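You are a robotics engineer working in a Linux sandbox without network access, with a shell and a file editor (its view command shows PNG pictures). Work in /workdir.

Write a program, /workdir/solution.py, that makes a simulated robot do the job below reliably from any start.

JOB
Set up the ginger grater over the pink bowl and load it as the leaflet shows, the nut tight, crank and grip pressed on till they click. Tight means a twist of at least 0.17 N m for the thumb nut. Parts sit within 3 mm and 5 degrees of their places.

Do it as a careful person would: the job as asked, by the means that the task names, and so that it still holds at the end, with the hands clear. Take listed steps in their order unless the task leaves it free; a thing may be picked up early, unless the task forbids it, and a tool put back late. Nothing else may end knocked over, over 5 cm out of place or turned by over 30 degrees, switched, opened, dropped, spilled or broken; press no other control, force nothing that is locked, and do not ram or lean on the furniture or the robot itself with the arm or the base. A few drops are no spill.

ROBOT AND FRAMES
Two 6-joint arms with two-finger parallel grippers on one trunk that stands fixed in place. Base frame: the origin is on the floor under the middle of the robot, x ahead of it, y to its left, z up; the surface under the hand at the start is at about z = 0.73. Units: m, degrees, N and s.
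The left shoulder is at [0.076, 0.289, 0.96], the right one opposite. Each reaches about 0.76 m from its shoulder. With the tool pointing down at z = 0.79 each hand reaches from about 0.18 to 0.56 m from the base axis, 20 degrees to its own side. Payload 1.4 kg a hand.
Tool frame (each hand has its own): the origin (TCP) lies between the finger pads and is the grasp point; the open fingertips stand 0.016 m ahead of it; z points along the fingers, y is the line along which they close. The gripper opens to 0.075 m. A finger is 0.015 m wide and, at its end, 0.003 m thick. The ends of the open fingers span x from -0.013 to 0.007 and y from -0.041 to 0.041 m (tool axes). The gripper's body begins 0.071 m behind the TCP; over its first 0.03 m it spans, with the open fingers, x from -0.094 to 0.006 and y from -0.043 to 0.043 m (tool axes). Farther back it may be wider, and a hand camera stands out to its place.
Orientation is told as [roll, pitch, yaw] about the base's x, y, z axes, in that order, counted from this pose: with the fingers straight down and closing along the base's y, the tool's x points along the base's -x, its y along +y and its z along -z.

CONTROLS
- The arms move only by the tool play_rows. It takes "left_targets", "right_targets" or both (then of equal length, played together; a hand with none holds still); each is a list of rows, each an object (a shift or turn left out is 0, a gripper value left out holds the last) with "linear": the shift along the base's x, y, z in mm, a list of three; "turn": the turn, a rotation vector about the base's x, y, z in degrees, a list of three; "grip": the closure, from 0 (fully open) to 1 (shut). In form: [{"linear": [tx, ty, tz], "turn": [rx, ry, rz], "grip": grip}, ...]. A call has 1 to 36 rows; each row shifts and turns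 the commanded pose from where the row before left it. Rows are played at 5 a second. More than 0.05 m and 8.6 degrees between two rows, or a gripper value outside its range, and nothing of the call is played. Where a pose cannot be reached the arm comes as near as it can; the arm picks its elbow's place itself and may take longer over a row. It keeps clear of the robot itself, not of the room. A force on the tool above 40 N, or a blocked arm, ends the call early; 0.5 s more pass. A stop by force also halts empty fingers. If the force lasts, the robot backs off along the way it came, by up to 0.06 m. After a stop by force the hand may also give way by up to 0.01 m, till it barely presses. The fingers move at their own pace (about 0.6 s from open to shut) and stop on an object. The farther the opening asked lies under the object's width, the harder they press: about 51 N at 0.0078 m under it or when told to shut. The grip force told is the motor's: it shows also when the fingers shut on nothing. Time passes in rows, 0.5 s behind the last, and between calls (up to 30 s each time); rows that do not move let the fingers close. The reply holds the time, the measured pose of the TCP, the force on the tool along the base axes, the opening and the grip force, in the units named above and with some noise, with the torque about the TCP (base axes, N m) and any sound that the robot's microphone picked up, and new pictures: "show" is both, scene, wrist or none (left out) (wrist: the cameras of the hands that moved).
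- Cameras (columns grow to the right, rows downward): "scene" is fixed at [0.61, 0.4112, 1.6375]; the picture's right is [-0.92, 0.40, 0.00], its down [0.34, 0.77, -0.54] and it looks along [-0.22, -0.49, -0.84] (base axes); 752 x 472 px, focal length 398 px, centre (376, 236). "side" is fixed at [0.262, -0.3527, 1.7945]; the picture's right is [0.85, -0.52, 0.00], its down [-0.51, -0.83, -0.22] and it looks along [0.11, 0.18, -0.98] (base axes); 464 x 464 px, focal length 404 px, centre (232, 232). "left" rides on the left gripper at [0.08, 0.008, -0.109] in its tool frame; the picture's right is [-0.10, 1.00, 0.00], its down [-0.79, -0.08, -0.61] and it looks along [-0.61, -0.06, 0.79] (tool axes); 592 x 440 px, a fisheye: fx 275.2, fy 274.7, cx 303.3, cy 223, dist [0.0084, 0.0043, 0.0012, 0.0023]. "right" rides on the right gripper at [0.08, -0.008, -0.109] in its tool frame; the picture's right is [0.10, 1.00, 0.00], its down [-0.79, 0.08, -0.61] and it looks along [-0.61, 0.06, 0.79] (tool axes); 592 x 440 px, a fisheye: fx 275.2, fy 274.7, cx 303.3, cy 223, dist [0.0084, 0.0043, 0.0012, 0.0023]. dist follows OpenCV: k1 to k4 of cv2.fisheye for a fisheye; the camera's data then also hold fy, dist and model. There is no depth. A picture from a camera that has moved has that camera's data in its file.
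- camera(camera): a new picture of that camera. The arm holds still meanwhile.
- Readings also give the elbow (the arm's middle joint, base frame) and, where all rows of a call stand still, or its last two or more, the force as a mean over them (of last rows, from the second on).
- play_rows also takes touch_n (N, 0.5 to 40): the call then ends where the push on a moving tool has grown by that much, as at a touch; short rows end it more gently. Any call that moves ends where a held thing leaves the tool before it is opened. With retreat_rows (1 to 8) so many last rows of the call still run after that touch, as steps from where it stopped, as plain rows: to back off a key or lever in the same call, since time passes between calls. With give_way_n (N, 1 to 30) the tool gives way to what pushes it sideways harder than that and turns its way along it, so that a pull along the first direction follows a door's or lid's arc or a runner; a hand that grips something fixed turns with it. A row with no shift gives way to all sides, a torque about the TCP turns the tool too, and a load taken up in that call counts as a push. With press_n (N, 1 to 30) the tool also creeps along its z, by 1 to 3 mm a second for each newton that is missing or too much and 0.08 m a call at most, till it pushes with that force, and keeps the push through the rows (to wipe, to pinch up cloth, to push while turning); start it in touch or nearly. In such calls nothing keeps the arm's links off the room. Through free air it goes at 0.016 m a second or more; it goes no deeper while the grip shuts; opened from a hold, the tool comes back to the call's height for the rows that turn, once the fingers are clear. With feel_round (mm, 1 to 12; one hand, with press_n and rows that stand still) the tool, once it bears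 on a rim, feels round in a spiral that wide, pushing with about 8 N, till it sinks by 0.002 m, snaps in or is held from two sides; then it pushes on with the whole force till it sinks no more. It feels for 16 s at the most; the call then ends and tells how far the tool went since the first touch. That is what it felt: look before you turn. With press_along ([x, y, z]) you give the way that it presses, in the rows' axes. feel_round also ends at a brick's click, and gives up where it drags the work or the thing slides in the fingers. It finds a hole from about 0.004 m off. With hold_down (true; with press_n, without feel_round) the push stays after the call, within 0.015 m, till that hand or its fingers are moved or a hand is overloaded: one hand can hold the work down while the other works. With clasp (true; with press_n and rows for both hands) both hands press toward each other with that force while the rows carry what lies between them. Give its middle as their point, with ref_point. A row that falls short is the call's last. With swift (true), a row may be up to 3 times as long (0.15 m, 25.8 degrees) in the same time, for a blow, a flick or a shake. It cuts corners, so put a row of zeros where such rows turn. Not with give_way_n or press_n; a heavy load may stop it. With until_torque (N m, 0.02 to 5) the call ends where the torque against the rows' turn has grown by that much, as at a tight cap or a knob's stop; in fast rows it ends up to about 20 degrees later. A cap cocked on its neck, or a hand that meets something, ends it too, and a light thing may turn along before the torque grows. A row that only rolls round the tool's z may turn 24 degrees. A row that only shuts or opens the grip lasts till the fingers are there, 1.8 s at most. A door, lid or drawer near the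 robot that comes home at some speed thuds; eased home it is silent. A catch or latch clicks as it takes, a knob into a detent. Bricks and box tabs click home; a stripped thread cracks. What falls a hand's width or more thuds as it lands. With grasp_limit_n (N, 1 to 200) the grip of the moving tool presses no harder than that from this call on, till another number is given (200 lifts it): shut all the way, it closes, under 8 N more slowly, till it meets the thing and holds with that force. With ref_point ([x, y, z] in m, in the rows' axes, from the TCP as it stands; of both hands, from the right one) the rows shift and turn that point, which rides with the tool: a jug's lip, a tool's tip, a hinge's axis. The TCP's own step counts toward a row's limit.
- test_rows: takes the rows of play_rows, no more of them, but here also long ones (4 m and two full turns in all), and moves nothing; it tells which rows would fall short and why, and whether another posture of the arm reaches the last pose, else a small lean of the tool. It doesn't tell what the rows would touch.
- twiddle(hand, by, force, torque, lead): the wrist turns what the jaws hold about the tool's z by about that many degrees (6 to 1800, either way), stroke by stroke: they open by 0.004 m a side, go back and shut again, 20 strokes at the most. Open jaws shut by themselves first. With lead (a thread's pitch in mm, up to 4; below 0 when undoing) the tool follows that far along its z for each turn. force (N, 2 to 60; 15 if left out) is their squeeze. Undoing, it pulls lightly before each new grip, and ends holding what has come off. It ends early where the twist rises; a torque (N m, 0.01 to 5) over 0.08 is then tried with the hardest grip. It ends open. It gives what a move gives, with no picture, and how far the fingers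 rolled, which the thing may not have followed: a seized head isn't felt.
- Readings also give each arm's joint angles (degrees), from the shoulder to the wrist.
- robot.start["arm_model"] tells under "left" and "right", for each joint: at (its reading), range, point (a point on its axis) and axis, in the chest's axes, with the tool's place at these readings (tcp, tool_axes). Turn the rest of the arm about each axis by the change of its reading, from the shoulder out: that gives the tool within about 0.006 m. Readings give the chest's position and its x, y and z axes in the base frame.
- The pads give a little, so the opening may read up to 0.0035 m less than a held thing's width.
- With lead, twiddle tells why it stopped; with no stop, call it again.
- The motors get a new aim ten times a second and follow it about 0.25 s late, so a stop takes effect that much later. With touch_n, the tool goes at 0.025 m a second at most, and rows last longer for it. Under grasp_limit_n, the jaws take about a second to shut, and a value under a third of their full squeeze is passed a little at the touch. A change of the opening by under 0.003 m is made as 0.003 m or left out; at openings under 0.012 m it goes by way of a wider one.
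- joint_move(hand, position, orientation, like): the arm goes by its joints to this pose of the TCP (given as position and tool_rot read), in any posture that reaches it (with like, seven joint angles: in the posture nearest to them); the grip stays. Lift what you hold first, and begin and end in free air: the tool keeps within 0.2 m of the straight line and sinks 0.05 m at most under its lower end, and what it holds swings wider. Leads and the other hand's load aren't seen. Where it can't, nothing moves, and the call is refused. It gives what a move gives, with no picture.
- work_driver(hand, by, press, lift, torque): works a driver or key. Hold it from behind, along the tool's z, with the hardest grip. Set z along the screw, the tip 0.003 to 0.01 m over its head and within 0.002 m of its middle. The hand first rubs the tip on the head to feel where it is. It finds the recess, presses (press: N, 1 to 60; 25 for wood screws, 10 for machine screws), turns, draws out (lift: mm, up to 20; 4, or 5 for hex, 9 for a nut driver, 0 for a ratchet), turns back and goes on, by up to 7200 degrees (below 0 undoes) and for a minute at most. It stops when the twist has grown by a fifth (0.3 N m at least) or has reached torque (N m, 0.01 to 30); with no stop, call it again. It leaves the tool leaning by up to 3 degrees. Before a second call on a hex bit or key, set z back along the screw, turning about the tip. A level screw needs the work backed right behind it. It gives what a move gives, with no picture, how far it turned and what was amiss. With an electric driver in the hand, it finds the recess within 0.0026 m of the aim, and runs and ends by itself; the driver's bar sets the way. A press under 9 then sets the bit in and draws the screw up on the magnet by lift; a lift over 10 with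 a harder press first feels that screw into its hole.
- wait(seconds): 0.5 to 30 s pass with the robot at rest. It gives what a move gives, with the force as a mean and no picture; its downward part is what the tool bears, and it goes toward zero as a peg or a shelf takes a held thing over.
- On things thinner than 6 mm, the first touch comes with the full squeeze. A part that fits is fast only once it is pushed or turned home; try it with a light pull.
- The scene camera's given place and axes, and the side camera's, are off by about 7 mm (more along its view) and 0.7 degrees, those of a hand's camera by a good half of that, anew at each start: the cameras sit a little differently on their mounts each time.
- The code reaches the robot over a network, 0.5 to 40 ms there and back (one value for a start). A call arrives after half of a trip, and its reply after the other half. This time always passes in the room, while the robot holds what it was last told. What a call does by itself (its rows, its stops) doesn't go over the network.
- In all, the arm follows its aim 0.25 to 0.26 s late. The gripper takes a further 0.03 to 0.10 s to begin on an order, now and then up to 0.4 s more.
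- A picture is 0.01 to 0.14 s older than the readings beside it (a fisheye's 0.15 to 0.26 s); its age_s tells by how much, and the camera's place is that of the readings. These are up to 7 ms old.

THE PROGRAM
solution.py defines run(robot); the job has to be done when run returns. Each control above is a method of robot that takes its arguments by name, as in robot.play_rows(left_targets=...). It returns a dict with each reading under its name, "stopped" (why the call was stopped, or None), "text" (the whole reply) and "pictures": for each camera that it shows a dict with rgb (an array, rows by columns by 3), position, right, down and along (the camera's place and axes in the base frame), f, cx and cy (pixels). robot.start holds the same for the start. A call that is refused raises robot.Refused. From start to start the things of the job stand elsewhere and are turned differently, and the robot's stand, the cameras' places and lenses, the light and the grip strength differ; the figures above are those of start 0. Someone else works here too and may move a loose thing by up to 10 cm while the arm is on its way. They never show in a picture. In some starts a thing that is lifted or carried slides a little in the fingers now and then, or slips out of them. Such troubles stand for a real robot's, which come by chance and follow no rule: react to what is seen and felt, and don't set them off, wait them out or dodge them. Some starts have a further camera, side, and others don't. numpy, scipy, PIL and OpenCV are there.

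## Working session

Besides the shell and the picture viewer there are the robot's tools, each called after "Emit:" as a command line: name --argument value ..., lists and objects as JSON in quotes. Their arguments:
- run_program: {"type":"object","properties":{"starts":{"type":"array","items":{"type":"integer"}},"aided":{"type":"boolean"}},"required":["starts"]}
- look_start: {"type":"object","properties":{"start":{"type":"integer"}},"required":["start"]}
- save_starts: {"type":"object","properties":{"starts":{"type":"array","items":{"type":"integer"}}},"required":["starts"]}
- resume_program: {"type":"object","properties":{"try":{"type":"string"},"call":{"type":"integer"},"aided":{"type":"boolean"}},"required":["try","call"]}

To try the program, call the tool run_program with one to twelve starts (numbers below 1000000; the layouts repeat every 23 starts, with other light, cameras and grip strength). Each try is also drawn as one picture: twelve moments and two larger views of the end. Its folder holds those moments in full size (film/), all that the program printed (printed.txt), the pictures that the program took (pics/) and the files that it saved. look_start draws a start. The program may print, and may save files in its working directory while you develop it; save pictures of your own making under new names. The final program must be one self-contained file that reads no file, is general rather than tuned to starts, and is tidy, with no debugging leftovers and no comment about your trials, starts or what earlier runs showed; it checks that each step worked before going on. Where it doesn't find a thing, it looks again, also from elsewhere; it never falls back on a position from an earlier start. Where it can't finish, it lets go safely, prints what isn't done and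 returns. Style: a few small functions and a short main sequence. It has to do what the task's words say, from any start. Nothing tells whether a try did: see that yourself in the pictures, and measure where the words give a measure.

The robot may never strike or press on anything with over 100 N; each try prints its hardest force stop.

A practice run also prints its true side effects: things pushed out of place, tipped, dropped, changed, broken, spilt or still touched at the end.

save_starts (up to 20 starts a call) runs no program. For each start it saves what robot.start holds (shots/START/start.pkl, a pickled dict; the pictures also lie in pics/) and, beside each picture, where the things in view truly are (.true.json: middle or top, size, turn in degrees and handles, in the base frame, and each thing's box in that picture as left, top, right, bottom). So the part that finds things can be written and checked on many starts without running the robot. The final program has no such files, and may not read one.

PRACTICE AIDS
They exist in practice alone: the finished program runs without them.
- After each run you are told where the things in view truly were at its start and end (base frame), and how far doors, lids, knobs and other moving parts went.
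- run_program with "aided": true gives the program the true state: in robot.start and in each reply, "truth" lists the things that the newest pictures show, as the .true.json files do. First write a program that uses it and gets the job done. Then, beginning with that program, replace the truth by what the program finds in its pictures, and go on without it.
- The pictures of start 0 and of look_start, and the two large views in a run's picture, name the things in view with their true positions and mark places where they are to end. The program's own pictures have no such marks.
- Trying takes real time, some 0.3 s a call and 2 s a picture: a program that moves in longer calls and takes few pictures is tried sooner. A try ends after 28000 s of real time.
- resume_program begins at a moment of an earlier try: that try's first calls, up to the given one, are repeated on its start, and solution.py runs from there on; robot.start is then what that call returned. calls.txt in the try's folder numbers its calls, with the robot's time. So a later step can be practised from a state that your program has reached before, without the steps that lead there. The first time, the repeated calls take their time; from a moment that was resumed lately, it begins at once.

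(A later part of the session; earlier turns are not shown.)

```bash
cd /workdir; cat src/60_arm.py src/65_plan.py src/67_grasps.py
```

```text
# ---------------------------------------------------------------- moving the arms

MOUNT = {"left": from_step([80.2, 7.94, -108.6, -28.45, -31.37, 91.77]),
         "right": from_step([80.1, -7.85, -108.6, -30.56, -27.72, 81.11])}
PLAY = np.array([0.15, 0.2, 0.2, 0.7, 0.7, 0.7])
FRICTION = np.array([0.1, 0.3, 0.25, 0.2, 0.15, 0.15])


class Arm(Frame):
    """The frame of a tool. The soft joints have an aim and a reading, and truly stand an error off the reading."""

    def __init__(self, world, side):
        super().__init__(Frame(world, shift(*SHOULDER[side]), spread(4, 0.7)), EYE, spread(1, 1, 1, 2.2, 2.2, 2.7))
        self.side, self.error, self.camera = side, np.zeros(6), Frame(self, MOUNT[side], spread(0))
        self.aim = self.read = self.reading()
        self.follow()

    def reading(self):
        roll, pitch, yaw = self.world.reply[self.side + "_tool_rot"]
        position = np.multiply(self.world.reply[self.side + "_position"], 1000)
        return joints_for(self.side, shift(*position) @ turn("z", yaw) @ turn("y", pitch) @ turn("x", roll) @ turn("y", 180))

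    def follow(self):
        before, self.read, self.width = self.read, self.reading(), self.world.reply[self.side + "_width"] * 1000
        self.loosen(spread(*PLAY) * min(abs(self.read - before).max() / 60, 1))
        self.correct(0)

    def own_slopes(self):
        return joint_slopes(self.side, self.read + self.error)

    def correct(self, step):
        self.error = self.error + step
        self.place = shift(*-SHOULDER[self.side]) @ links(self.side, self.read + self.error)[-1]

    def links(self, joints):
        return self.parent.pose @ shift(*-SHOULDER[self.side]) @ np.array(links(self.side, joints + self.error))

    def joints_for(self, tool):
        return joints_for(self.side, shift(*SHOULDER[self.side]) @ inv(self.parent.pose) @ tool) - self.error

    def strain(self, joints, force, point=(0, 0, 10)):
        """How far the aim has to lead the joints for a point of the tool to push with a force."""
        *frames, tool = self.links(joints)
        point = tool[..., :3, :3] @ point + tool[..., :3, 3]
        return np.stack([(np.cross(point - frame[..., :3, 3], force) * frame[..., :3, axis]).sum(-1)
                         for frame, axis in zip(frames, (2, 1, 1, 1, 2, 0))], -1) / STIFFNESS

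    def fingers(self):
        return [(FINGER, np.diag([1, side, 1, 1]) @ shift(y=self.width / 2)) for side in (1, -1)]

    @property
    def held(self):
        return next((thing for thing in self.world.things if thing.parent is self), None)


def note(world, reply):
    """Takes in what a move gave."""
    world.reply = reply
    world.sounds += reply["text"]
    for arm in world.arms:
        arm.follow()
        arm.aim = arm.read if reply["stopped"] else arm.aim
    if reply["stopped"]:
        raise Setback(f"a move was stopped: {reply['stopped']}")


def rows_for(arm, path):
    tools = links(arm.side, path)[-1]
    return [dict(linear=(b - a)[:3, 3].tolist(), turn=to_step(b @ inv(a))[3:].tolist()) for a, b in zip(tools, tools[1:])]


def play(paths, **options):
    """Takes the aim of one arm, or of both, along a path of joint angles."""
    world = next(iter(paths)).world
    rows = {arm: rows_for(arm, np.array([arm.aim, *path])) for arm, path in paths.items()}
    for first in range(0, max(map(len, rows.values())), 36):
        note(world, world.robot.play_rows(**{arm.side + "_targets": rows[arm][first:first + 36] for arm in rows}, **options))
        for arm, path in paths.items():
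            arm.aim = arm.read if f"{arm.side} hand out of reach" in world.reply["text"] else path[-1]
        if "would meet" in world.reply["text"]:
            raise Setback("the robot was in its own way")


def drive(aims, pace=1.0, still=0):
    """Moves the aim of one arm, or of both, straight to new joint angles."""
    rough = [row for arm, aim in aims.items() for row in rows_for(arm, np.linspace(arm.aim, aim, 9))]
    count = int(8 * max(max(norm(row["linear"]) / 32, norm(row["turn"]) / 6.4) for row in rough) / pace) + 1
    shares = np.minimum(np.arange(1, count + still + 1) / count, 1)
    shares -= 0.04 * np.sin(2 * np.pi * shares) + 0.015 * np.sin(4 * np.pi * shares)
    play({arm: arm.aim + np.outer(shares, aim - arm.aim) for arm, aim in aims.items()})


def set_jaws(arm, width, squeeze=200):
    rows = [dict(grip=float(np.clip(1 - width / 75, 0, 1))), {}]
    note(arm.world, arm.world.robot.play_rows(**{arm.side + "_targets": rows}, grasp_limit_n=squeeze))


def nudge(arm, tool, pace=0.25):
    """Moves the aim by nearly as much as the tool is off a pose."""
    drive({arm: arm.aim + 0.8 * (arm.joints_for(tool) - arm.read)}, pace)


def slide(arm, way, length, push, stride=4):
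    """Moves the tool along a line, pushing harder where it sticks. Tells how far it got."""
    start, trim, gone, force = arm.pose, arm.aim - arm.read, 0.0, 0.0
    while force <= push and gone < length:
        goal = arm.joints_for(shift(*way * min(gone + stride, length + 1.5)) @ start)
        drive({arm: goal + trim + arm.strain(goal, force * way)}, 0.15)
        before, gone = gone, (arm.pose - start)[:3, 3] @ way
        force = force + 1.5 if gone - before < 1.2 else max(force - 1.5, 0) if gone - before > 1.5 * stride else force
    return gone


def settle(arm, tool, tolerance=0.8, tries=4):
    for _ in range(tries):
        miss = to_step(inv(tool) @ arm.pose)
        if norm(miss[:3]) < tolerance and norm(miss[3:]) < 1.5 * tolerance:
            return
        nudge(arm, tool)


def glide(arm, tool, pace=0.3):
    """A short, straight move through free air."""
    goal = np.clip(arm.joints_for(tool), LOWEST - 1, HIGHEST + 1)
    drive({arm: goal + FRICTION * np.tanh((goal - arm.read) / 0.3)}, pace)


def photograph(arm):
    return View(arm.world.robot.camera(camera=arm.side)["pictures"][arm.side], arm.camera)


def calibrate_camera(arm):
    """Finds how the camera sits on the hand from its picture of the open fingers."""
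    view, guess = photograph(arm), inv(MOUNT[arm.side])
    doubt = carry(MOUNT[arm.side]) @ spread(4, 4, 6, 0.3, 0.3, 0.3) @ carry(MOUNT[arm.side]).T
    fits = [fit(view, arm.fingers(), guess, doubt, shift(z=z) @ guess, 24, reaches=(8, 4, 2, 2)) for z in (-10, -5, 0, 5, 10)]
    arm.camera.place, arm.lens = inv(max(fits, key=lambda found: found.merit).pose), view


# ---------------------------------------------------------------- keeping clear

def finger_balls():
    for z in (14.6, 9, 2, -7, -18, -32, -50):
        radius = np.interp(z, (-58, -40, -14.5, 12.5), (11.5, 8.3, 3.2, 1.4))
        for x in np.linspace(radius - 5.6 - 0.8 * max(12.5 - z, 0), 8 - radius, 4):
            yield from ((x, radius, z, radius, 0.5), (x, -radius, z, radius, -0.5))


HAND_BALLS = np.array([*finger_balls(), *((x, y, -73, 18, 0) for x in (-80, -56, -32, -8) for y in (-29, 0, 29)),
                       (20, 0, -135, 12, 0), (50, 0, -128, 10, 0), (84, 0, -113, 21, 0), (-44, 0, -112, 32, 0), (-44, 0, -166, 38, 0),
                       (-15, 29, -54, 9, 0.5), (-15, -29, -54, 9, -0.5)])
ARM_BALLS = [(1, (0, 0, 170), 42), (1, (0, 0, 264), 52), *((2, (x, 0, 55), 45) for x in (60, 120, 180)),
             (3, (0, 0, 0), 50), (3, (70, 0, 66), 38), (3, (30, 0, 50), 38)]
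TRUNK = Shape([box((-200, 165), both(440), (795, 868)), *(lathe([(860, 62), (1005, 62)], shift(60, y)) for y in (300, -300))])
FAR = 40.0


def hand_balls(tools, widths):
    centres = HAND_BALLS[:, :3] + np.multiply.outer(widths, np.outer(HAND_BALLS[:, 4], (0, 1, 0)))
    return at(tools, centres), HAND_BALLS[:, 3]


def arm_balls(arm, joints, widths, load=None):
    """Centres and radii of balls that fill the arm, and what it carries, at each set of joint angles."""
    frames = arm.links(joints)
    balls = [(at(frames[link], [centre]), [radius]) for link, centre, radius in ARM_BALLS] + [hand_balls(frames[-1], widths)]
    if load:
        balls.append((at(frames[-1] @ load.place, load.kind.skin), np.full(len(load.kind.skin), 2)))
    return np.concatenate([centres for centres, _ in balls], -2), np.concatenate([radii for _, radii in balls])


def gap_to(placed, centres, radii):
    """For each set of balls, the least gap to any of the placed shapes."""
    points, sizes = centres.reshape(-1, 3), np.resize(radii, centres.size // 3)
    gaps = np.full(len(points), FAR)
    for shape, pose in placed:
        middle, reach = at(pose, shape.middle), abs(pose[:3, :3]) @ shape.half + FAR
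        near = np.flatnonzero((abs(points[:, 0] - middle[0]) < reach[0] + sizes) & (abs(points[:, 1] - middle[1]) < reach[1] + sizes))
        local = at(inv(pose), points[near])
        gap = norm(np.maximum(abs(local - shape.middle) - shape.half, 0))
        close = gap - sizes[near] < 25
        gap[close] = np.maximum(gap[close], shape.gap(local[close]))
        gaps[near] = np.minimum(gaps[near], gap - sizes[near])
    return gaps.reshape(centres.shape[:-1]).min(-1)


def obstacles(world, *ignored):
    return [(TRUNK, EYE)] + [(t.shape, t.pose) for t in world.things if t.known and t not in ignored]


def fence_gap(world, centres, radii):
    """How far each set of balls stays within a funnel round the robot and the parts; other things may stand beyond it."""
    inside = np.vstack([[(-300, -650), (-300, 650), (330, -480), (330, 480), (500, 0)], world.table,
                        *(t.middle[:2] for t in world.things if t.known > 1 and not len(world.table))])
    planes = ConvexHull(inside).equations
    beyond = (centres[..., :2] @ planes[:, :2].T + planes[:, 2]).max(-1)
    return (20 + 0.45 * (centres[..., 2] - TABLE) - beyond - radii).min(-1)


def clearance(arm, joints, booked=()):
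    """For each set of joint angles, how far the arm and its load stay from everything, and from where the other arm will be."""
    centres, radii = arm_balls(arm, joints, arm.width, arm.held)
    others, sizes = arm_balls(arm.other, np.array([arm.other.read, *booked]), arm.other.width)
    apart = [(cdist(centres.reshape(-1, 3), other) - sizes).min(1).reshape(len(joints), -1) for other in others]
    return np.min([gap_to(obstacles(arm.world, arm.held), centres, radii), (apart - radii).min((0, 2)) - 10,
                   (centres[..., 2] - radii).min(1) - TABLE, fence_gap(arm.world, centres, radii) + 20], 0)


def waypoints(arm, ends):
    """Joint angles over the two ends of a way, and round about the line between them."""
    chance = arm.world.chance
    lifts = shift(*chance.uniform(20, 160, 50) * chance.normal((0, 0, 1), (0.3, 0.3, 0), (50, 3)).T)
    lifted = arm.joints_for(lifts @ np.tile(arm.links(ends)[-1], (25, 1, 1)) @ shift(z=-chance.exponential(25, 50)))
    between = ends[0] + chance.uniform(-0.2, 1.2, (300, 1)).clip(0, 1) * (ends[1] - ends[0])
    between += chance.uniform(3, 35, (300, 1)) * chance.normal((0, -0.5, 0, 0, 0, 0), 1, (300, 6))
    return np.clip(np.vstack([lifted, between]), LOWEST + 3, HIGHEST - 3)


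def route(arm, goal, margin=24):
    """Joint angles to pass through on the way to the goal."""
    ends = np.array([arm.read, goal])
    tight = clearance(arm, ends)

    def free(path):
        return clearance(arm, path) >= np.minimum((tight - 3 + margin / 40 * cdist(path, ends, "chebyshev")).min(1), margin)

    nodes = waypoints(arm, ends)
    nodes = np.vstack([ends, nodes[free(nodes)][:130]])
    lengths, tried = cdist(nodes, nodes) + 15, set()
    for _ in range(500):
        cost, toward = dijkstra(lengths, indices=1, return_predecessors=True)
        if np.isinf(cost[0]):
            break
        stops = [0]
        while stops[-1] != 1:
            stops.append(toward[stops[-1]])
        for a, b in zip(stops, stops[1:]):
            if (a, b) not in tried and not free(np.linspace(nodes[a], nodes[b], 4 + int(norm(nodes[a] - nodes[b]) / 2.5))).all():
                lengths[[a, b]] += 3
                lengths[a, b] = lengths[b, a] = np.inf
                break
            tried.add((a, b))
        else:
            return nodes[stops[1:]]
    if margin < 10:
        raise Setback(f"the {arm.side} arm has no free way")
    return route(arm, goal, margin - 8)


def travel(arm, goal):
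    for joints in route(arm, goal):
        drive({arm: joints}, 0.7 if arm.held else 1, still=1)
        if abs(arm.read - joints).max() > 5:
            arm.aim = arm.read
            raise Setback(f"the {arm.side} arm was held up")


def rest(arm):
    joints = np.array([math.copysign(20, SHOULDER[arm.side][1]), -10, 110, 65, 0, 0])
    if abs(arm.read - joints).max() > 3:
        travel(arm, joints)


def viewpoints(arm, target, things, across, nearest, booked):
    """Joint angles from which the arm's camera sees much of the things, looking across the given directions; best first."""
    low, high, chance = np.array([-180, 110, -180, nearest, -30, -35]), np.array([180, 180, 180, nearest + 200, -8, 35]), arm.world.chance

    def rate(draws):
        bearing, lean, roll, distance, up, aside = (low + (high - low) * draws).T
        eyes = (shift(*target) @ turn("z", bearing) @ turn("y", lean) @ turn("z", roll)
                @ shift(z=-distance) @ turn("x", up) @ turn("y", aside))
        joints = arm.joints_for(eyes @ inv(arm.camera.place))
        marks = sum(1.5 * np.log(norm(np.cross(unit(target - eyes[:, :3, 3]), way)) + 0.1) for way in across)
        marks = marks - np.log(distance) - norm(joints - arm.read) / 400 - 99
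        fine = slack(joints) > 4
        marks[fine] += 99 + np.minimum(clearance(arm, joints[fine], booked) - 24, 0)
        return marks, joints, eyes

    def seen(eye):
        lines = [visible_lines(arm.lens, [(t.shape, EYE)], inv(eye) @ t.pose, blockers_for(eye, [t], [arm.other])) for t in things]
        return sum(np.log(weights.sum() + 1) for *_, weights, _ in lines)

    draws = chance.uniform(0, 1, (4000, 6))
    draws = draws[np.argsort(-rate(draws)[0])[:30]]
    for scale in np.geomspace(0.15, 0.04, 8):
        tries = np.clip(draws + np.linspace(0, scale, 16)[:, None, None] * chance.normal(0, (0.4, 1, 0.4, 2, 3, 3), (16, 30, 6)), 0, 1)
        draws = tries[rate(tries.reshape(-1, 6))[0].reshape(16, 30).argmax(0), np.arange(30)]
    found = [(mark + seen(eye), joints) for mark, joints, eye in zip(*rate(draws)) if mark > -14]
    return [joints for _, joints in sorted(found, key=lambda pair: -pair[0])]


def point_camera(arm, target, things=(), across=(), nearest=150, booked=()):
    for joints in viewpoints(arm, target, things, across, nearest, booked)[:5]:
        with contextlib.suppress(Setback):
            return travel(arm, joints)
    raise Setback(f"the {arm.side} camera finds no place to look from")


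# ---------------------------------------------------------------- choosing grasps

def opening(width):
    return np.minimum(width + 24, 75)


@functools.cache
def sound_grasps(kind):
    """Which of a kind's grasps keep the rest of the hand off the part."""
    gaps = [gap_to([(kind.shape, EYE)], *hand_balls(kind.grasps @ shift(z=-back), widths))
            for back, widths in ((0, kind.widths + 6), (0, opening(kind.widths)), (15, opening(kind.widths)))]
    return np.min(gaps, 0) > 1


def grasp_costs(arm, thing, poses, away, push=(0, 0, 0)):
    """How awkward it is to hold the thing, by pose, fold and grasp, and to move it away so far."""
    kind = thing.kind
    tools = (np.array(poses)[:, None] @ kind.folds)[:, :, None] @ kind.grasps
    costs = np.full(tools.shape[:3], np.inf)
    index = np.argwhere(sound_grasps(kind) & (tools[..., 2, 2] < 0.1))
    tools = tools[tuple(index.T)]
    joints = arm.joints_for(np.array([tools, tools @ shift(z=-45), shift(*away) @ tools]))
    strain = arm.strain(joints[0], push) if norm(push) else 0 * joints[0]
    room = np.minimum(slack(joints).min(0), slack(joints[0] + strain))
    keep = room > 2
    if keep.any():
        centres, radii = arm_balls(arm, joints[:, keep].reshape(-1, 6), np.tile(opening(kind.widths[index[keep, 2]]), 3))
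        gap = np.minimum(gap_to(obstacles(arm.world, thing), centres, radii), 4 * ((centres[..., 2] - 1.2 * radii).min(1) - TABLE))
        gap = np.minimum(gap, 15 + fence_gap(arm.world, centres, radii) / 4).reshape(3, -1).min(0)
        tilt = np.degrees(np.arccos(np.clip(-tools[keep, 2, 2], -1, 1)))
        effort = norm(strain[keep]) / 15 if norm(push) else tilt / 45
        costs[tuple(index[keep].T)] = np.where(gap > 2.5, 10 / room[keep] + 12 / np.maximum(gap, 1) + effort ** 2, np.inf)
    return costs


def best_grasp(thing, costs):
    """The tool's place on the thing, and the width, for the least of costs by fold and grasp."""
    fold, grasp = np.unravel_index(costs.argmin(), costs.shape)
    return thing.kind.folds[fold] @ thing.kind.grasps[grasp], thing.kind.widths[grasp]
```

```bash
cd /workdir; cat src/70_find.py src/75_handle.py src/77_nut.py src/80_job.py
```

```text
# ---------------------------------------------------------------- finding things

def patches(view):
    """The tint and the convex outline of each coloured patch that stands mostly free of others, largest first."""
    found, coloured = [], cv2.dilate(view.tints[[RED, PINK]].max(0), np.ones((3, 3)))
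    for tint, levels in ((RED, (0.5, 2)), (PINK, (0.7,)), (TAN, (0.5, 1.2, 2.2)), (GLASS, (0.5, 1.1)), (DARK, (0.9, 1.3, 1.6))):
        for level in levels:
            mask = view.tints[tint] > level + (tint == DARK) * coloured
            mask = cv2.morphologyEx(mask.astype(np.uint8), cv2.MORPH_OPEN, np.ones((3, 3)))
            mask = cv2.morphologyEx(mask, cv2.MORPH_CLOSE, np.ones((9, 9) if tint in (DARK, GLASS) else (1, 1)))
            for edge in cv2.findContours(mask, cv2.RETR_EXTERNAL, cv2.CHAIN_APPROX_NONE)[0]:
                outline = cv2.convexHull(edge)[:, 0].astype(np.float32)
                area, centre = cv2.contourArea(outline), centre_of(outline)
                if area < 40 or any(t == tint and abs(a / area - 1) < 0.2 and norm(c - centre) < 4 for a, c, t, _ in found):
                    continue
                if tint in (RED, PINK) or (sample(coloured, edge + 3 * unit(edge - centre)) > 0.5).mean() < 0.25:
                    found.append((area, centre, tint, outline))
    return [patch[2:] for patch in sorted(found, key=lambda patch: -patch[0])]


def centre_of(outline):
    moments = cv2.moments(outline)
    return np.array([moments["m10"], moments["m01"]], np.float32) / (moments["m00"] + 1e-9)


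def likeness(view, shape, pose, outline):
    """How much an outline has in common with that of the shape's tinted part, middle on middle."""
    own = cv2.convexHull(view.project(at(pose, shape.patch)).astype(np.float32))[:, 0]
    common = cv2.intersectConvexConvex(own - centre_of(own), outline - centre_of(outline))[0]
    return common / (cv2.contourArea(own) + cv2.contourArea(outline) - common)


def lay_on_ray(eye, ray, stance, point):
    """The pose on the table in which a point of a thing in the given stance lies on a camera's ray."""
    point, ray = at(stance, point), eye[:3, :3] @ ray
    return shift(*eye[:3, 3] + ray * (TABLE + point[2] - eye[2, 3]) / min(ray[2], -0.1) - point) @ stance


def sightings(view, outline, kind):
    """Ways to read a patch as a thing of some kind: how well it fits, the pose on the table, the pose in the camera's frame."""
    eye, shape = view.camera.pose, kind.shape
    ray, middle = view.rays(centre_of(outline)), (shape.patch.max(0) + shape.patch.min(0)) / 2
    yaws = range(0, 360 // len(kind.folds) if kind.rests[0, 2, 2] > 0.9 else 360, 15)
    poses = [(lay_on_ray(eye, ray, turn("z", yaw) @ rest, middle), rest) for yaw in yaws for rest in kind.rests]
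    spot = poses[0][0][:3, 3]
    if spot[0] < 100 or unit(spot - eye[:3, 3])[2] > -0.45 or min(norm(spot - shoulder) for shoulder in SHOULDER.values()) > 820:
        return
    alike = np.array([likeness(view, shape, inv(eye) @ pose, outline) for pose, _ in poses])
    for pose, rest in [poses[i] for i in np.argsort(-alike)[:10] if alike[i] > max(0.5, alike.max() - 0.2)]:
        matrix = carry(inv(pose) @ shift(*at(pose, middle)))
        found = fit(view, [(shape, EYE)], inv(eye) @ pose, matrix @ spread(5, 5, 5, 2, 2, 10) @ matrix.T, inv(eye) @ pose, 8)
        quality = found.merit * likeness(view, shape, found.pose, outline) ** 0.5 * found.support / (found.support + 6)
        stance = turn("z", yaw_of(eye @ found.pose @ inv(rest))) @ rest
        yield quality, kind, lay_on_ray(eye, unit(at(found.pose, shape.middle)), stance, shape.middle), found.pose


def turned_alike(kind, pose, other):
    return np.trace(inv(pose) @ other @ kind.folds, axis1=1, axis2=2).max() > 3.8


def lay_down(thing, pose):
    thing.put(thing.world, pose, spread(0))
    thing.loosen(spread(30, 30, 0.3, 0.5, 0.5, 15))


def take_in(view, found):
    """Takes in the readings of one patch, best first. What more pictures show, and show better, overrules the rest."""
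    world, (quality, kind, pose, _) = view.camera.world, found[0]
    spot = at(pose, kind.shape.middle)
    world.sighted.append((quality, view.number, kind, spot))
    backing = sorted(s[:2] for s in world.sighted if s[2] is kind and norm(s[3] - spot) < 35)
    evidence = sum({number: quality for quality, number in backing}.values())
    apart = {t: norm(t.middle - spot) for t in world.things if t.known}
    rivals = [t for t in apart if apart[t] < (40 if t.kind is kind else 22) and t is not world.cradle]
    thing = min((t for t in world.loose if t.kind is kind), key=lambda t: apart[t] - 99 if t in rivals else t.known)
    if thing not in rivals:
        if any(t.known > evidence or t not in world.loose for t in [thing, *rivals]):
            return
        for rival in rivals:
            rival.known = 0.0
        lay_down(thing, pose)
        thing.lead = 0.0
    for_it, against = ([s for s in found if s[1] is kind and turned_alike(kind, s[2], thing.pose) == alike] + [(0.3,)]
                       for alike in (True, False))
    thing.lead += for_it[0][0] - against[0][0]
    if thing.lead < 0:
        thing.lead, for_it = -thing.lead, against
        lay_down(thing, for_it[0][2])
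    if len(for_it) > 1:
        thing.known = max(thing.known, evidence)
        observe(view, thing, start=for_it[0][3])


def scan(view):
    """Takes in every loose thing that a picture shows."""
    world = view.camera.world
    for tint, outline in patches(view):
        kinds = dict.fromkeys(t.kind for t in world.loose if t.shape.tint == tint)
        found = [sighting for kind in kinds for sighting in sightings(view, outline, kind) if sighting[0] > 0.35]
        if found:
            take_in(view, sorted(found, key=lambda sighting: -sighting[0]))


def inspect(thing):
    """Looks at a loose thing from near by, and forgets it if it is not seen."""
    world, spot, known = thing.world, thing.middle, thing.known
    arm = min(world.arms, key=lambda arm: norm(spot - SHOULDER[arm.side]))
    rest(arm.other)
    point_camera(arm, spot, [thing], unit(world.chance.normal(EYE[:2, :3], 0.5)), 150 + norm(thing.shape.half))
    view, thing.known = photograph(arm), 0.01
    world.sighted = [s for s in world.sighted if norm(s[3] - spot) > 35]
    scan(view)
    if thing.known < 0.5:
        found = observe(view, thing)
        thing.known = 0.6 * (found.score > 0.65 and found.support > 18)
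    if thing.known and norm(thing.middle - spot) < 35:
        thing.known += known


def overviews(world):
    """Takes the two cameras over the table in turn, three times in slightly different ways."""
    for offset in (0, 12, -12):
        for arm, outward in ((world.left, 1), (world.right, -1)):
            for bearing, reach, rise, tilt in ((0, 330, 60, 18), (35, 320, 60, 12), (0, 240, -20, -15), (-35, 300, 60, 12)):
                tool = shift(*SHOULDER[arm.side]) @ turn("z", bearing * outward + offset) @ shift(reach, 0, rise)
                with contextlib.suppress(Setback):
                    rest(arm.other)
                    travel(arm, arm.joints_for(tool @ turn("y", 180 - tilt - offset / 2)).clip(LOWEST + 3, HIGHEST - 3))
                    yield photograph(arm)


def find(*things):
    """Looks round till the things are known, and which way round they lie."""
    views, looks = overviews(things[0].world), dict.fromkeys(things, 0)
    for count in itertools.count():
        while unsure := [t for t in things if t.known and (t.known < 1 or t.lead < 0.12) and looks[t] < 4]:
            if count < 8 and len(things) > 1:
                break
            looks[unsure[0]] += 1
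            with contextlib.suppress(Setback):
                inspect(unsure[0])
        missing = [t.name for t in things if t.known < 1]
        if not missing and not unsure:
            return
        if not (view := next(views, None)):
            raise Setback("not found: " + ", ".join(missing))
        scan(view)


def locate(thing):
    """Makes sure of a loose thing before it is picked up."""
    if thing.known:
        inspect(thing)
    find(thing)


def survey(world):
    for arm in world.arms:
        rest(arm)
        calibrate_camera(arm)
    find(*world.loose)
    world.cradle.put(world.drum, inv(DRUM.rests[0]) @ shift(-9), spread(0))
    world.cradle.hang_on(world)
    world.cradle.known = 1.0
    world.table = np.vstack([at(t.pose, t.shape.corners)[:, :2] for t in world.things])


# ---------------------------------------------------------------- handling things

def look(arm, *things):
    """Takes a picture, and tells whether it shows the last of the things."""
    view, world = photograph(arm), arm.world
    grater = [t for t in world.things if t is world.base or isinstance(t.parent, Thing)]
    together = list(dict.fromkeys(t for t in (*things, *grater) if t.parent is not arm))
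    if things[0] in grater and len(together) > 1:
        observe(view, *together)
    return [observe(view, thing).score > SEEN for thing in things][-1]


def take_hold(arm, thing, grasp, width):
    set_jaws(arm, opening(width))
    travel(arm, arm.joints_for(thing.pose @ grasp @ shift(z=-50)))
    for back in (22, 0, 0):
        if not look(arm, thing):
            raise Setback(f"the {thing.name} is not where it was")
        glide(arm, thing.pose @ grasp @ shift(z=-back))
    settle(arm, thing.pose @ grasp)
    set_jaws(arm, 0, thing.kind.squeeze)
    if not -4.5 < arm.width - width < 3:
        raise Setback(f"the fingers did not close on the {thing.name}")


def pick(arm, thing, grasp, width):
    take_hold(arm, thing, grasp, width)
    thing.hang_on(arm)
    thing.loosen(spread(1.5, 3))
    glide(arm, shift(z=35) @ arm.pose)
    if not look(arm, thing):
        raise Setback(f"the {thing.name} is not seen in the hand")


def let_go(arm, parent):
    thing = arm.held
    drive({arm: arm.read}, 0.4)
    set_jaws(arm, arm.width + 16)
    if thing:
        thing.hang_on(parent)
    glide(arm, arm.pose @ shift(z=-45))


class Seat:
    """Where a thing belongs on another one, and for how long a stretch it slides in."""

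    def __init__(self, host, place, depth, push=5, clear=20, mouth=8):
        self.host, self.place, self.depth, self.push = host, place, depth, push
        self.clear, self.mouth = depth + clear, depth + mouth

    @property
    def pose(self):
        return self.host.pose @ self.place


def miss_of(thing, seat):
    return to_step(inv(seat.pose) @ thing.pose)


def over(thing, seat, height, aside=EYE):
    """The pose of the tool that holds the thing so high over its seat."""
    return seat.pose @ aside @ shift(z=height) @ inv(thing.place)


def fetch(thing, seat, arms, allowed=True):
    for _ in range(3):
        locate(thing)
        options = []
        for arm in arms:
            costs = grasp_costs(arm, thing, [thing.pose], (0, 0, 35))[0]
            costs += np.where(allowed, grasp_costs(arm, thing, [seat.pose], seat.pose[:3, 2] * seat.clear)[0].min(0), np.inf)
            options.append((costs.min(), arm, *best_grasp(thing, costs)))
        cost, arm, grasp, width = min(options, key=lambda option: option[0])
        if np.isinf(cost):
            raise Setback(f"no grasp suits the {thing.name}")
        rest(arm.other)
        with contextlib.suppress(Setback):
            pick(arm, thing, grasp, width)
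            return arm
    raise Setback(f"the {thing.name} was not picked up")


def bring(arm, thing, seat):
    """Carries the held thing to just over its seat, and brings the other hand's camera to bear on the two."""
    places = seat.place @ thing.kind.folds
    joints = arm.joints_for(seat.host.pose @ places @ shift(z=[[0], [seat.clear]]) @ inv(thing.place))
    ease = np.minimum(slack(joints), 20).min(0) + gap_to(obstacles(arm.world, thing), *arm_balls(arm, joints[0], arm.width + 16))
    best = np.argmax(ease - norm(joints[0] - arm.read) / 20 + 100 * np.minimum(slack(joints).min(0) - 2, 0))
    seat.place = places[best]
    travel(arm, joints[1, best])
    watch(thing, seat, [arm])
    frame_mouth(arm, thing, seat)


def frame_mouth(arm, thing, seat):
    """Brings the other hand's camera to bear on where the thing goes in."""
    mouth = at(seat.pose, (0, 0, seat.mouth))
    across = [seat.pose[:3, 2], unit(mouth - arm.camera.pose[:3, 3])]
    point_camera(arm.other, mouth, [thing, seat.host], across, booked=[arm.joints_for(over(thing, seat, 0))])
    watch(thing, seat, [arm.other])


def watch(thing, seat, arms):
    for arm in arms:
        look(arm, seat.host, thing)


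def enter(arm, thing, seat, until):
    """Finds the way into the seat by light touches that spiral out from where the pictures show it."""
    glide(arm, over(thing, seat, seat.depth + 9))
    for touch in range(16):
        if touch % 6 == 5:
            frame_mouth(arm, thing, seat)
        aside = turn("z", 137.5 * touch) @ shift(0.55 * touch ** 0.5) @ turn("z", 1.2 * math.sin(touch) - 137.5 * touch)
        for height in (6, 4.5, 3, 1.5, 0):
            nudge(arm, over(thing, seat, seat.depth + height, aside))
            if height == 6:
                hover = arm.aim
            if height == 6 and touch % 3 == 2 or height in (6, 3) and touch == 0:
                watch(thing, seat, arm.world.arms)
        trim = arm.aim - arm.read
        slide(arm, -seat.pose[:3, 2], miss_of(thing, seat)[2] - until, 2)
        if miss_of(thing, seat)[2] < until + 2:
            return drive({arm: arm.read + trim}, 0.25)
        drive({arm: hover + (hover - arm.read) / 2}, 0.25)
        thing.loosen(spread(0.3, 0.7))
    raise Setback(f"the {thing.name} does not go in")


def insert(arm, thing, seat):
    bring(arm, thing, seat)
    enter(arm, thing, seat, max(seat.depth - 8, 0))
    slide(arm, -seat.pose[:3, 2], miss_of(thing, seat)[2] + 4, seat.push)
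    if miss_of(thing, seat)[2] > 4:
        raise Setback(f"the {thing.name} sticks")


def confirm(thing, seat):
    """Takes the thing as fitted, if a camera sees it so."""
    thing.put(seat.host, seat.place, spread(0.3, 0.4))
    if not any([look(arm, seat.host, thing) for arm in thing.world.arms]):
        raise Setback(f"the {thing.name} is not seen in its place")


# ---------------------------------------------------------------- the thumb nut

UPRIGHT = NUT.grasps[:, 2, 2] < -0.999


def free_arc(arm, nut, pose, grasp):
    """The longest clockwise run of turns, from a pose of the nut, that the hand can make round it."""
    angles = np.arange(0, -720, -5)
    joints = arm.joints_for(pose @ turn("z", angles) @ grasp)
    free = (slack(joints) > 6) & (gap_to(obstacles(arm.world, nut), *hand_balls(arm.links(joints)[-1], 31)) > 2)
    runs = [[angle for angle, _ in run] for good, run in itertools.groupby(zip(angles, free), lambda pair: pair[1]) if good]
    return max(runs, key=len, default=[0])


def twist(arm, axis, angle, push, stride=8):
    """Turns the tool clockwise round the z of a pose, and pushes down meanwhile. Tells the twist in N m that is left on it."""
    angles = np.linspace(0, -angle, 2 + int(abs(angle) / stride))
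    goals = arm.joints_for(axis @ turn("z", angles) @ inv(axis) @ arm.pose)
    play({arm: goals + arm.strain(goals, (0, 0, -push))})
    return (arm.aim - arm.read)[5] * STIFFNESS[5] / 1000


def start_nut(arm, nut, seat):
    """Sets the held nut on the stud and turns it till a light pull no longer lifts it."""
    arc = free_arc(arm, nut, seat.pose, inv(nut.place))
    seat.place = seat.place @ turn("z", arc[0])
    for _ in range(4):
        travel(arm, arm.joints_for(over(nut, seat, seat.depth + 16)))
        watch(nut, seat, [arm])
        frame_mouth(arm, nut, seat)
        enter(arm, nut, seat, seat.depth - 4)
        rest(arm.other)
        twist(arm, seat.pose, arc[0] - arc[-1], 4)
        drive({arm: arm.read})
        if slide(arm, seat.pose[:3, 2], 7, 2) < 4:
            return nut.hang_on(seat.host)
        glide(arm, shift(z=10) @ arm.pose)
    raise Setback("the nut does not catch its thread")


def regrip_nut(arm, seat, angle, squeeze):
    drive({arm: arm.read})
    set_jaws(arm, 32)
    tool = seat.pose @ shift(z=1.5) @ turn("z", angle) @ NUT.grasps[UPRIGHT][0]
    twist(arm, seat.pose, wrap(yaw_of(arm.pose) - yaw_of(tool) + 90) - 90, 0)
    settle(arm, tool, 1.2, 3)
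    set_jaws(arm, 0, squeeze)
    if arm.width < 20:
        raise Setback("the fingers missed the nut")


def tighten(arm, nut, seat):
    """Runs the nut down with a grip that slips before the thread suffers, and then measures the twist."""
    arc = free_arc(arm, nut, seat.pose, NUT.grasps[UPRIGHT][0])
    for stroke in range(2600 // max(arc[0] - arc[-1] - 8, 25)):
        regrip_nut(arm, seat, arc[0], 35)
        if stroke % 8 == 7:
            look(arm, seat.host)
        if twist(arm, seat.pose, arc[0] - arc[-1] - 7 * (stroke % 3), 0) > 0.17:
            regrip_nut(arm, seat, arc[0] - 8, 200)
            if any(twist(arm, seat.pose, 5, 0) > 0.38 for _ in range(12)):
                return
    raise Setback("the nut does not get tight")


# ---------------------------------------------------------------- the job

def seats(w):
    return {w.bowl: Seat(w.base, shift(-39, 0, 15.7), 3, push=2),
            w.column: Seat(w.base, shift(60, -11, 15.2), 15.8),
            w.nut: Seat(w.base, shift(60, -52.1, 22.4), 9.3),
            w.housing: Seat(w.column, shift(-5.5, 11, 52), 18),
            w.drum: Seat(w.housing, shift(-2.8, 0, 52.3) @ turn("y", -90), 70, clear=38, mouth=-25),
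            w.crank: Seat(w.drum, shift(z=-44.6) @ turn("x", 180), 13.9),
            w.grip: Seat(w.crank, shift(55, 0, 13.7), 16.3),
            w.hopper: Seat(w.housing, shift(-1.5, 0, 83.6), 13.4),
            w.ginger: Seat(w.hopper, shift(13.5, 0, -5.8), 61.8),
            w.second_ginger: Seat(w.hopper, shift(-13.5, 0, -5.8), 61.8),
            w.pusher: Seat(w.hopper, shift(z=30.2), 25.8, push=2)}
```

```bash
cd /workdir; cat dev/hooks.py dev/build.py dev/m2.py dev/t_dbg.py L S dev/sub.py
```

```text
# ================= dev hooks
import pickle as _pk, time as _tm, base64 as _b64, zlib as _zl, traceback as _tb
np.set_printoptions(precision=1,suppress=True,linewidth=200)
class _D: last=-99; moves=[]; n=0; k=0; depth=0; rec=[]; truth={}; f=None; world=None; snaps={}; t0=_tm.process_time()
def _s(a):
    if isinstance(a,Thing): return a.name
    if isinstance(a,Arm): return a.side
    if isinstance(a,(float,np.floating)): return f'{a:.2f}'
    if isinstance(a,np.ndarray): return str(to_step(a) if a.shape==(4,4) else a if a.size<9 else '..').replace('  ',' ').replace('  ',' ')
    if isinstance(a,(list,tuple)): return '('+' '.join(map(_s,a))+')' if len(a)<7 else '..'
    return str(a) if isinstance(a,(str,int,bool,np.bool_,np.integer,type(None),Exception)) else '_'
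def log(*a):
    _D.f.write(f'{_D.n:4d} '+' '*_D.depth+' '.join(map(_s,a))+'\n'); _D.f.flush()
class _Spy:
    def __init__(s,r): s.r=r; s.start=r.start; s.Refused=r.Refused; s.keep(r.start)
    def keep(s,r):
        for t in r.get('truth') or []: _D.truth[t['name']]=[u for u in r['truth'] if u['name']==t['name']]
        _D.now=r.get('truth') or []
    def __getattr__(s,k):
        def f(**kw):
            _D.n+=1; r=getattr(s.r,k)(**kw); s.keep(r); _D.k+=k=='camera'
            x=[l for l in r['text'].split('\n') if l and not l.startswith(('left_','right_','chest','t:','left joints','right joints'))]
            if k not in('camera','test_rows') and (x or r['stopped']) and (_D.n>_D.last+12 or 'reach' not in r['text']): _D.last=_D.n; log('!!',k,str(r['stopped']),' | '.join(x).replace('hand out of reach, approached as far as the arm can','').replace('(1 is at the shoulder)',''))
            return r
        return f
_o={}
def _trace(name,result=False):
    g=globals().get(name)
    if g is None: return
    _o[name]=g
    def f(*a,**k):
        log('>',name,*a); _D.depth+=1
        try:
            r=g(*a,**k)
            if result: log('=',r)
            return r
        except Setback as e:
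            if not hasattr(e,'told'): e.told=1; log('SETBACK',e)
            raise
        finally: _D.depth-=1
    globals()[name]=f
_NAMES=dict(base='grater base',bowl='catch bowl',column='grater column',housing='drum housing',drum='grating drum',hopper='feed hopper',ginger='ginger chunk',second_ginger='ginger chunk',pusher='pusher',nut='thumb nut',crank='grater crank',grip='crank grip',cradle='drum cradle',leaflet='leaflet')
def _shape_name(s,w): return 'FINGER' if s is FINGER else 'PALM' if s is PALM else next(t.name for t in w.things if t.shape is s)
_vi=View.__init__
def _vinit(s,*a): _vi(s,*a); s.k=_D.k
View.__init__=_vinit
_drive=drive
def drive(aims,*a,**k):
    b={x:(x.aim,x.read) for x in aims}; _drive(aims,*a,**k)
    for x in aims: _D.moves.append((_D.n,x.side,*b[x],x.aim,x.read,x.world.reply['t']))
_observe=observe
def observe(view,thing,*a,**k):
    w=thing.world; g=inv(view.camera.pose)@thing.pose; sl=thing.slopes_from(view.camera); S=sl@w.doubt@sl.T
    bl=[(_shape_name(s,w),p) for s,p in blockers_for(view.camera.pose,[thing],w.arms)]
    r=_observe(view,thing,*a,**k); d=to_step(inv(g)@r.pose); cam=getattr(view.camera.parent,'side','scene')
    if not a: _D.rec.append(dict(n=_D.n,k=view.k,cam=cam,name=thing.name,guess=g,pose=r.pose,score=r.score,support=r.support,doubt=S,blockers=bl))
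    e=[thing.middle-np.array(t['centre'])*1000 for t in _D.now if t['name']==_NAMES.get(thing.name)]
    log('grp' if a else 'see',cam[0],thing,r.score,int(r.support),'d',d,'sd',np.sqrt(abs(np.diag(S)))[:3].max(),*(['err',min(e,key=norm)] if e else []))
    return r
def true_pose(thing,t):
    mid=shift(*np.array(t['centre'])*1000); n=thing.name; R=thing.kind.rests[0].copy(); z=R[2,3]; R[:3,3]=0
    P=mid@turn('z',t['yaw']+dict(drum=180,grip=180).get(n,0))@R@shift(*-thing.shape.middle); P[2,3]=TABLE+z
    return P
def from_truth(w):
    for th in w.things:
        ts=_D.truth.get(_NAMES[th.name]); i=int(th.name=='second_ginger')
        if ts and len(ts)>i and not th.known: th.put(w,true_pose(th,ts[i]),spread(2,2,.3,.5,.5,3)); th.known=2.; th.lead=1.
def snap(w,tag):
    ix={id(f):i for i,f in enumerate(w.frames)}
    st=[{k:(ix.get(id(v),-1) if k=='parent' else v) for k,v in f.__dict__.items() if k=='parent' or isinstance(v,(np.ndarray,np.floating,float,bool,int,np.bool_))} for f in w.frames]
    _D.snaps[tag]=(_D.n,_pk.dumps((st,w.doubt,{k:v for k,v in w.__dict__.items() if isinstance(v,np.ndarray) and k!='doubt'}))); log('SNAP',tag,'cpu',_tm.process_time()-_D.t0,'t',w.reply['t'])
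def restore(w,blob):
    st,w.doubt,more=_pk.loads(_zl.decompress(_b64.b64decode(blob))); w.__dict__.update(more)
    for f,d in zip(w.frames,st):
        f.__dict__.update(d); f.parent=w if d['parent']<0 else w.frames[d['parent']]
    for a in w.arms: a.lens=photograph(a)
def harness(body):
    def run(robot):
        _D.f=open('log.txt','w'); _D.n=_RESUME[0] if _RESUME else 0
        try: body(_Spy(robot))
        except Exception as e: log('CRASH',e if isinstance(e,Setback) else _tb.format_exc()); print('CRASH',repr(e)[:200])
        finally: log('END cpu',_tm.process_time()-_D.t0); _pk.dump((_D.rec,_D.snaps,_D.moves,_D.k),open('rec.pkl','wb'))
    return run
for _n in 'take_hold pick let_go fetch bring enter insert travel set_jaws confirm frame_mouth inspect find scan'.split(): _trace(_n)
_slide=slide
def slide(arm,way,length,push,*a,**k):
    r=_slide(arm,way,length,push,*a,**k); log('slid',r,'of',length,'F',wrench(arm)[:3]@way); return r
def miss_of(thing,seat):
    m=to_step(inv(seat.pose)@thing.pose); a=thing.parent
    log('miss',m); return m
def wrench(a):
    T=links(a.side,a.read)[-1]; J=np.kron(np.eye(2),T[:3,:3])@joint_slopes(a.side,a.read); J[:3]=np.degrees(J[:3])
    return np.linalg.solve(J.T,STIFFNESS*(a.aim-a.read))/np.repeat([1,100],3)
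def begin(robot):
    w=World(robot)
    if _RESUME: restore(w,_RESUME[1]); return w
    survey(w); log(*[f'{t.name[:4]} {t.known:.1f}/{t.lead:.2f}' for t in w.loose]); snap(w,'begin'); return w
"""build.py [dev main] [run snap]"""
import glob,sys,pickle,base64,zlib
src=''.join(open(f).read() for f in sorted(glob.glob('/workdir/src/[0-9]*.py')))
if len(sys.argv)>1:
    res=None
    if len(sys.argv)>2:
        d=glob.glob(f'/workdir/runs/{sys.argv[2]}')[0]; n,b=pickle.load(open(d+'/rec.pkl','rb'))[1][sys.argv[3]]
        res=(n,base64.b64encode(zlib.compress(b)).decode()); print('resume',d,'call',n)
    src+=f'\n_RESUME={res!r}\n'+open('/workdir/dev/hooks.py').read()+open(f'/workdir/dev/{sys.argv[1]}.py').read()
open('/workdir/solution.py','w').write(src.rstrip()+'\n'); compile(src,'s','exec')
@harness
def run(robot):
    w=begin(robot); S=seats(w)
    for th in (w.housing,w.drum):
        seat=S[th]
        if th.parent is not w: continue
        a=fetch(th,seat,w.arms); insert(a,th,seat)
        if th is w.housing: let_go(a,seat.host); confirm(th,seat)
        snap(w,th.name)
    point_camera(w.right,at(w.drum.pose,(0,0,-50)),[w.drum,w.housing],[(0,0,1),(1,0,0)],130); watch(th,seat,w.arms); miss_of(th,seat); snap(w,'seen')
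exec(open("/workdir/dev/t_plan.py").read().split("if __name__")[0])
import zlib,base64
def state(run,tag,n=None):
    d=glob.glob(f'../runs/{run}')[0]; R_=pickle.load(open(d+'/rec.pkl','rb')); w=world(int(d.split('start')[1])%23)
    globals()['photograph']=lambda a:a.lens
    restore(w,base64.b64encode(zlib.compress(R_[1][tag][1])))
    for m in R_[2] if n else []:
        if m[0]<=n: a=getattr(w,m[1]); a.aim,a.read=m[4],m[5]; a.correct(0)
    return w,R_
#!/bin/bash
# L run [from [to]] : compact log
awk -v a=${2:-0} -v b=${3:-99999} '!($1+0>0) || ($1>=a && $1<=b)' /workdir/runs/$1*/log.txt | grep -v "${X:-> travel\|set_jaws\|> bring\|> take_hold\|> insert}" | sed 's/  */ /g; s/\[ /[/g; s/ \]/]/g' | cut -c1-${C:-150}
#!/bin/bash
X='> travel\|set_jaws\|> bring\|> take_hold\|> insert\|see \|grp \|> scan\|> find\|> frame_m\|> confirm'"${Y:+\\|$Y}" /workdir/L "$@"
import glob
def sub(f,a,b):
    f=glob.glob(f'/workdir/src/{f}*')[0] if f[0].isdigit() else '/workdir/dev/'+f
    s=open(f).read(); assert s.count(a)==1,(f,s.count(a),a); open(f,'w').write(s.replace(a,b))
def redef(f,name,code):
    import re
    f=glob.glob(f'/workdir/src/{f}*')[0]; s=open(f).read()
    m=re.search(r'^(def|class) '+name+r'\b.*?\n\n\n',s,re.S|re.M); assert m,name
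    open(f,'w').write(s[:m.start()]+(code.strip('\n')+'\n\n\n' if code.strip() else '')+s[m.end():])
```

```bash
cd /workdir; cat dev/t_plan.py; cat dev/layouts.py | head -30; ls runs | tail -5; ls v | head -30
```

```text
from load import *
import layouts
_RESUME=None
exec(open('hooks.py').read()); _D.f=open('/dev/null','w')
class R: Refused=Exception
def world(i):
    r=R(); r.start=pickle.load(open(f'../shots/{i}/start.pkl','rb')); r.start['truth']=layouts.truth(i); _D.truth={}
    w=World(_Spy(r)); from_truth(w)
    for a in w.arms: a.lens=View(r.start['pictures'][a.side],a.camera)
    return w
if __name__=='__main__':
    w=world(14)
    for t in w.things:
        if len(t.kind.grasps):
            t0=time.time(); c=[grasp_costs(a,t,[t.pose],(0,0,35)) for a in w.arms]
            print(t.name,len(t.kind.skin),sound_grasps(t.kind).reshape(-1,36).sum(1),[(np.isfinite(x).sum(),x.min().round(1)) for x in c],round(time.time()-t0,2))
    t0=time.time(); j=viewpoint(w.left,w.column.middle,[w.column],[(0,0,1)]); print(j,time.time()-t0); print(route(w.left,j),time.time()-t0)
    # truth conventions
    P=pics('005*')
    for name,i in (('crank',14),('grip',22),('drum',38)):
        p=P[i]; w=world(6); a=getattr(w,p['cam']); w.reply=p['read']; [b.follow() for b in w.arms]; th=getattr(w,name); v=View(p,a.camera)
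        for k,rest_ in enumerate(th.kind.rests):
          for yaw in (0,90,180,270):
            t=tru(p,_NAMES[name]); Rr=rest_.copy(); Rr[:3,3]=0
            g=inv(a.camera.pose)@shift(*np.array(t['centre'])*1000)@turn('z',t['yaw']+yaw)@Rr@shift(*-th.shape.middle); t0=time.time()
            print(name,k,yaw,round(best_fit(v,th.shape,g,spread(8,4),[]).score,2),round(time.time()-t0,2))
import json,glob,cv2,numpy as np,pickle
def truth(i):
    d={}
    for f in sorted(glob.glob(f'/workdir/shots/{i}/pics/*.true.json')):
        for t in json.load(open(f))['things']:
            d[(t['name'],tuple(t['centre']))]=t
    return list(d.values())
if __name__=='__main__':
    ims=[]
    for i in range(24):
        S=230; im=np.full((200,330,3),255,np.uint8)
        f=lambda x,y:(int(160-y*S),int(215-x*S))
        T=truth(i)
        for t in T:
            c=t['centre']; s=t['size']; a=np.radians(t['yaw'])
            if t['name']=='grating drum': s=[.117,.057]
            pts=[f(c[0]+np.cos(a)*u*s[0]/2-np.sin(a)*v*s[1]/2,c[1]+np.sin(a)*u*s[0]/2+np.cos(a)*v*s[1]/2) for u,v in((1,1),(1,-1),(-1,-1),(-1,1))]
            cv2.polylines(im,[np.array(pts)],True,(0,0,200))
            if 'base' in t['name'] or 'hous' in t['name']: cv2.line(im,pts[0],pts[1],(255,0,0),2)
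            cv2.putText(im,t['name'].split()[-1][:3],f(c[0],c[1]+.03),0,0.33,(0,0,0))
        for y in(.3,-.3): cv2.circle(im,f(.06,y),int(.55*S),(0,200,0))
        cv2.putText(im,str(i),(2,14),0,.5,(0,0,0)); im[0]=0; im[:,0]=0
        ims.append(im)
        s=pickle.load(open(f'/workdir/shots/{i}/start.pkl','rb'))
        print(i,len(T),s['left_position'],s['right_position'],s['chest position'][2],[(t['name'],t['centre'],t['yaw']) for t in T if t['name'].split()[-1] not in 'bowl column housing drum hopper chunk pusher nut crank grip cradle'.split()],{(t['name'][-5:],t['tilt']) for t in T if t['tilt']})
    cv2.imwrite('/workdir/v/a.png',np.vstack([np.hstack(ims[i:i+4]) for i in range(0,24,4)]))
030_start14
031_start14
032_start14
033_start14
034_start14
a.png
b.png
```

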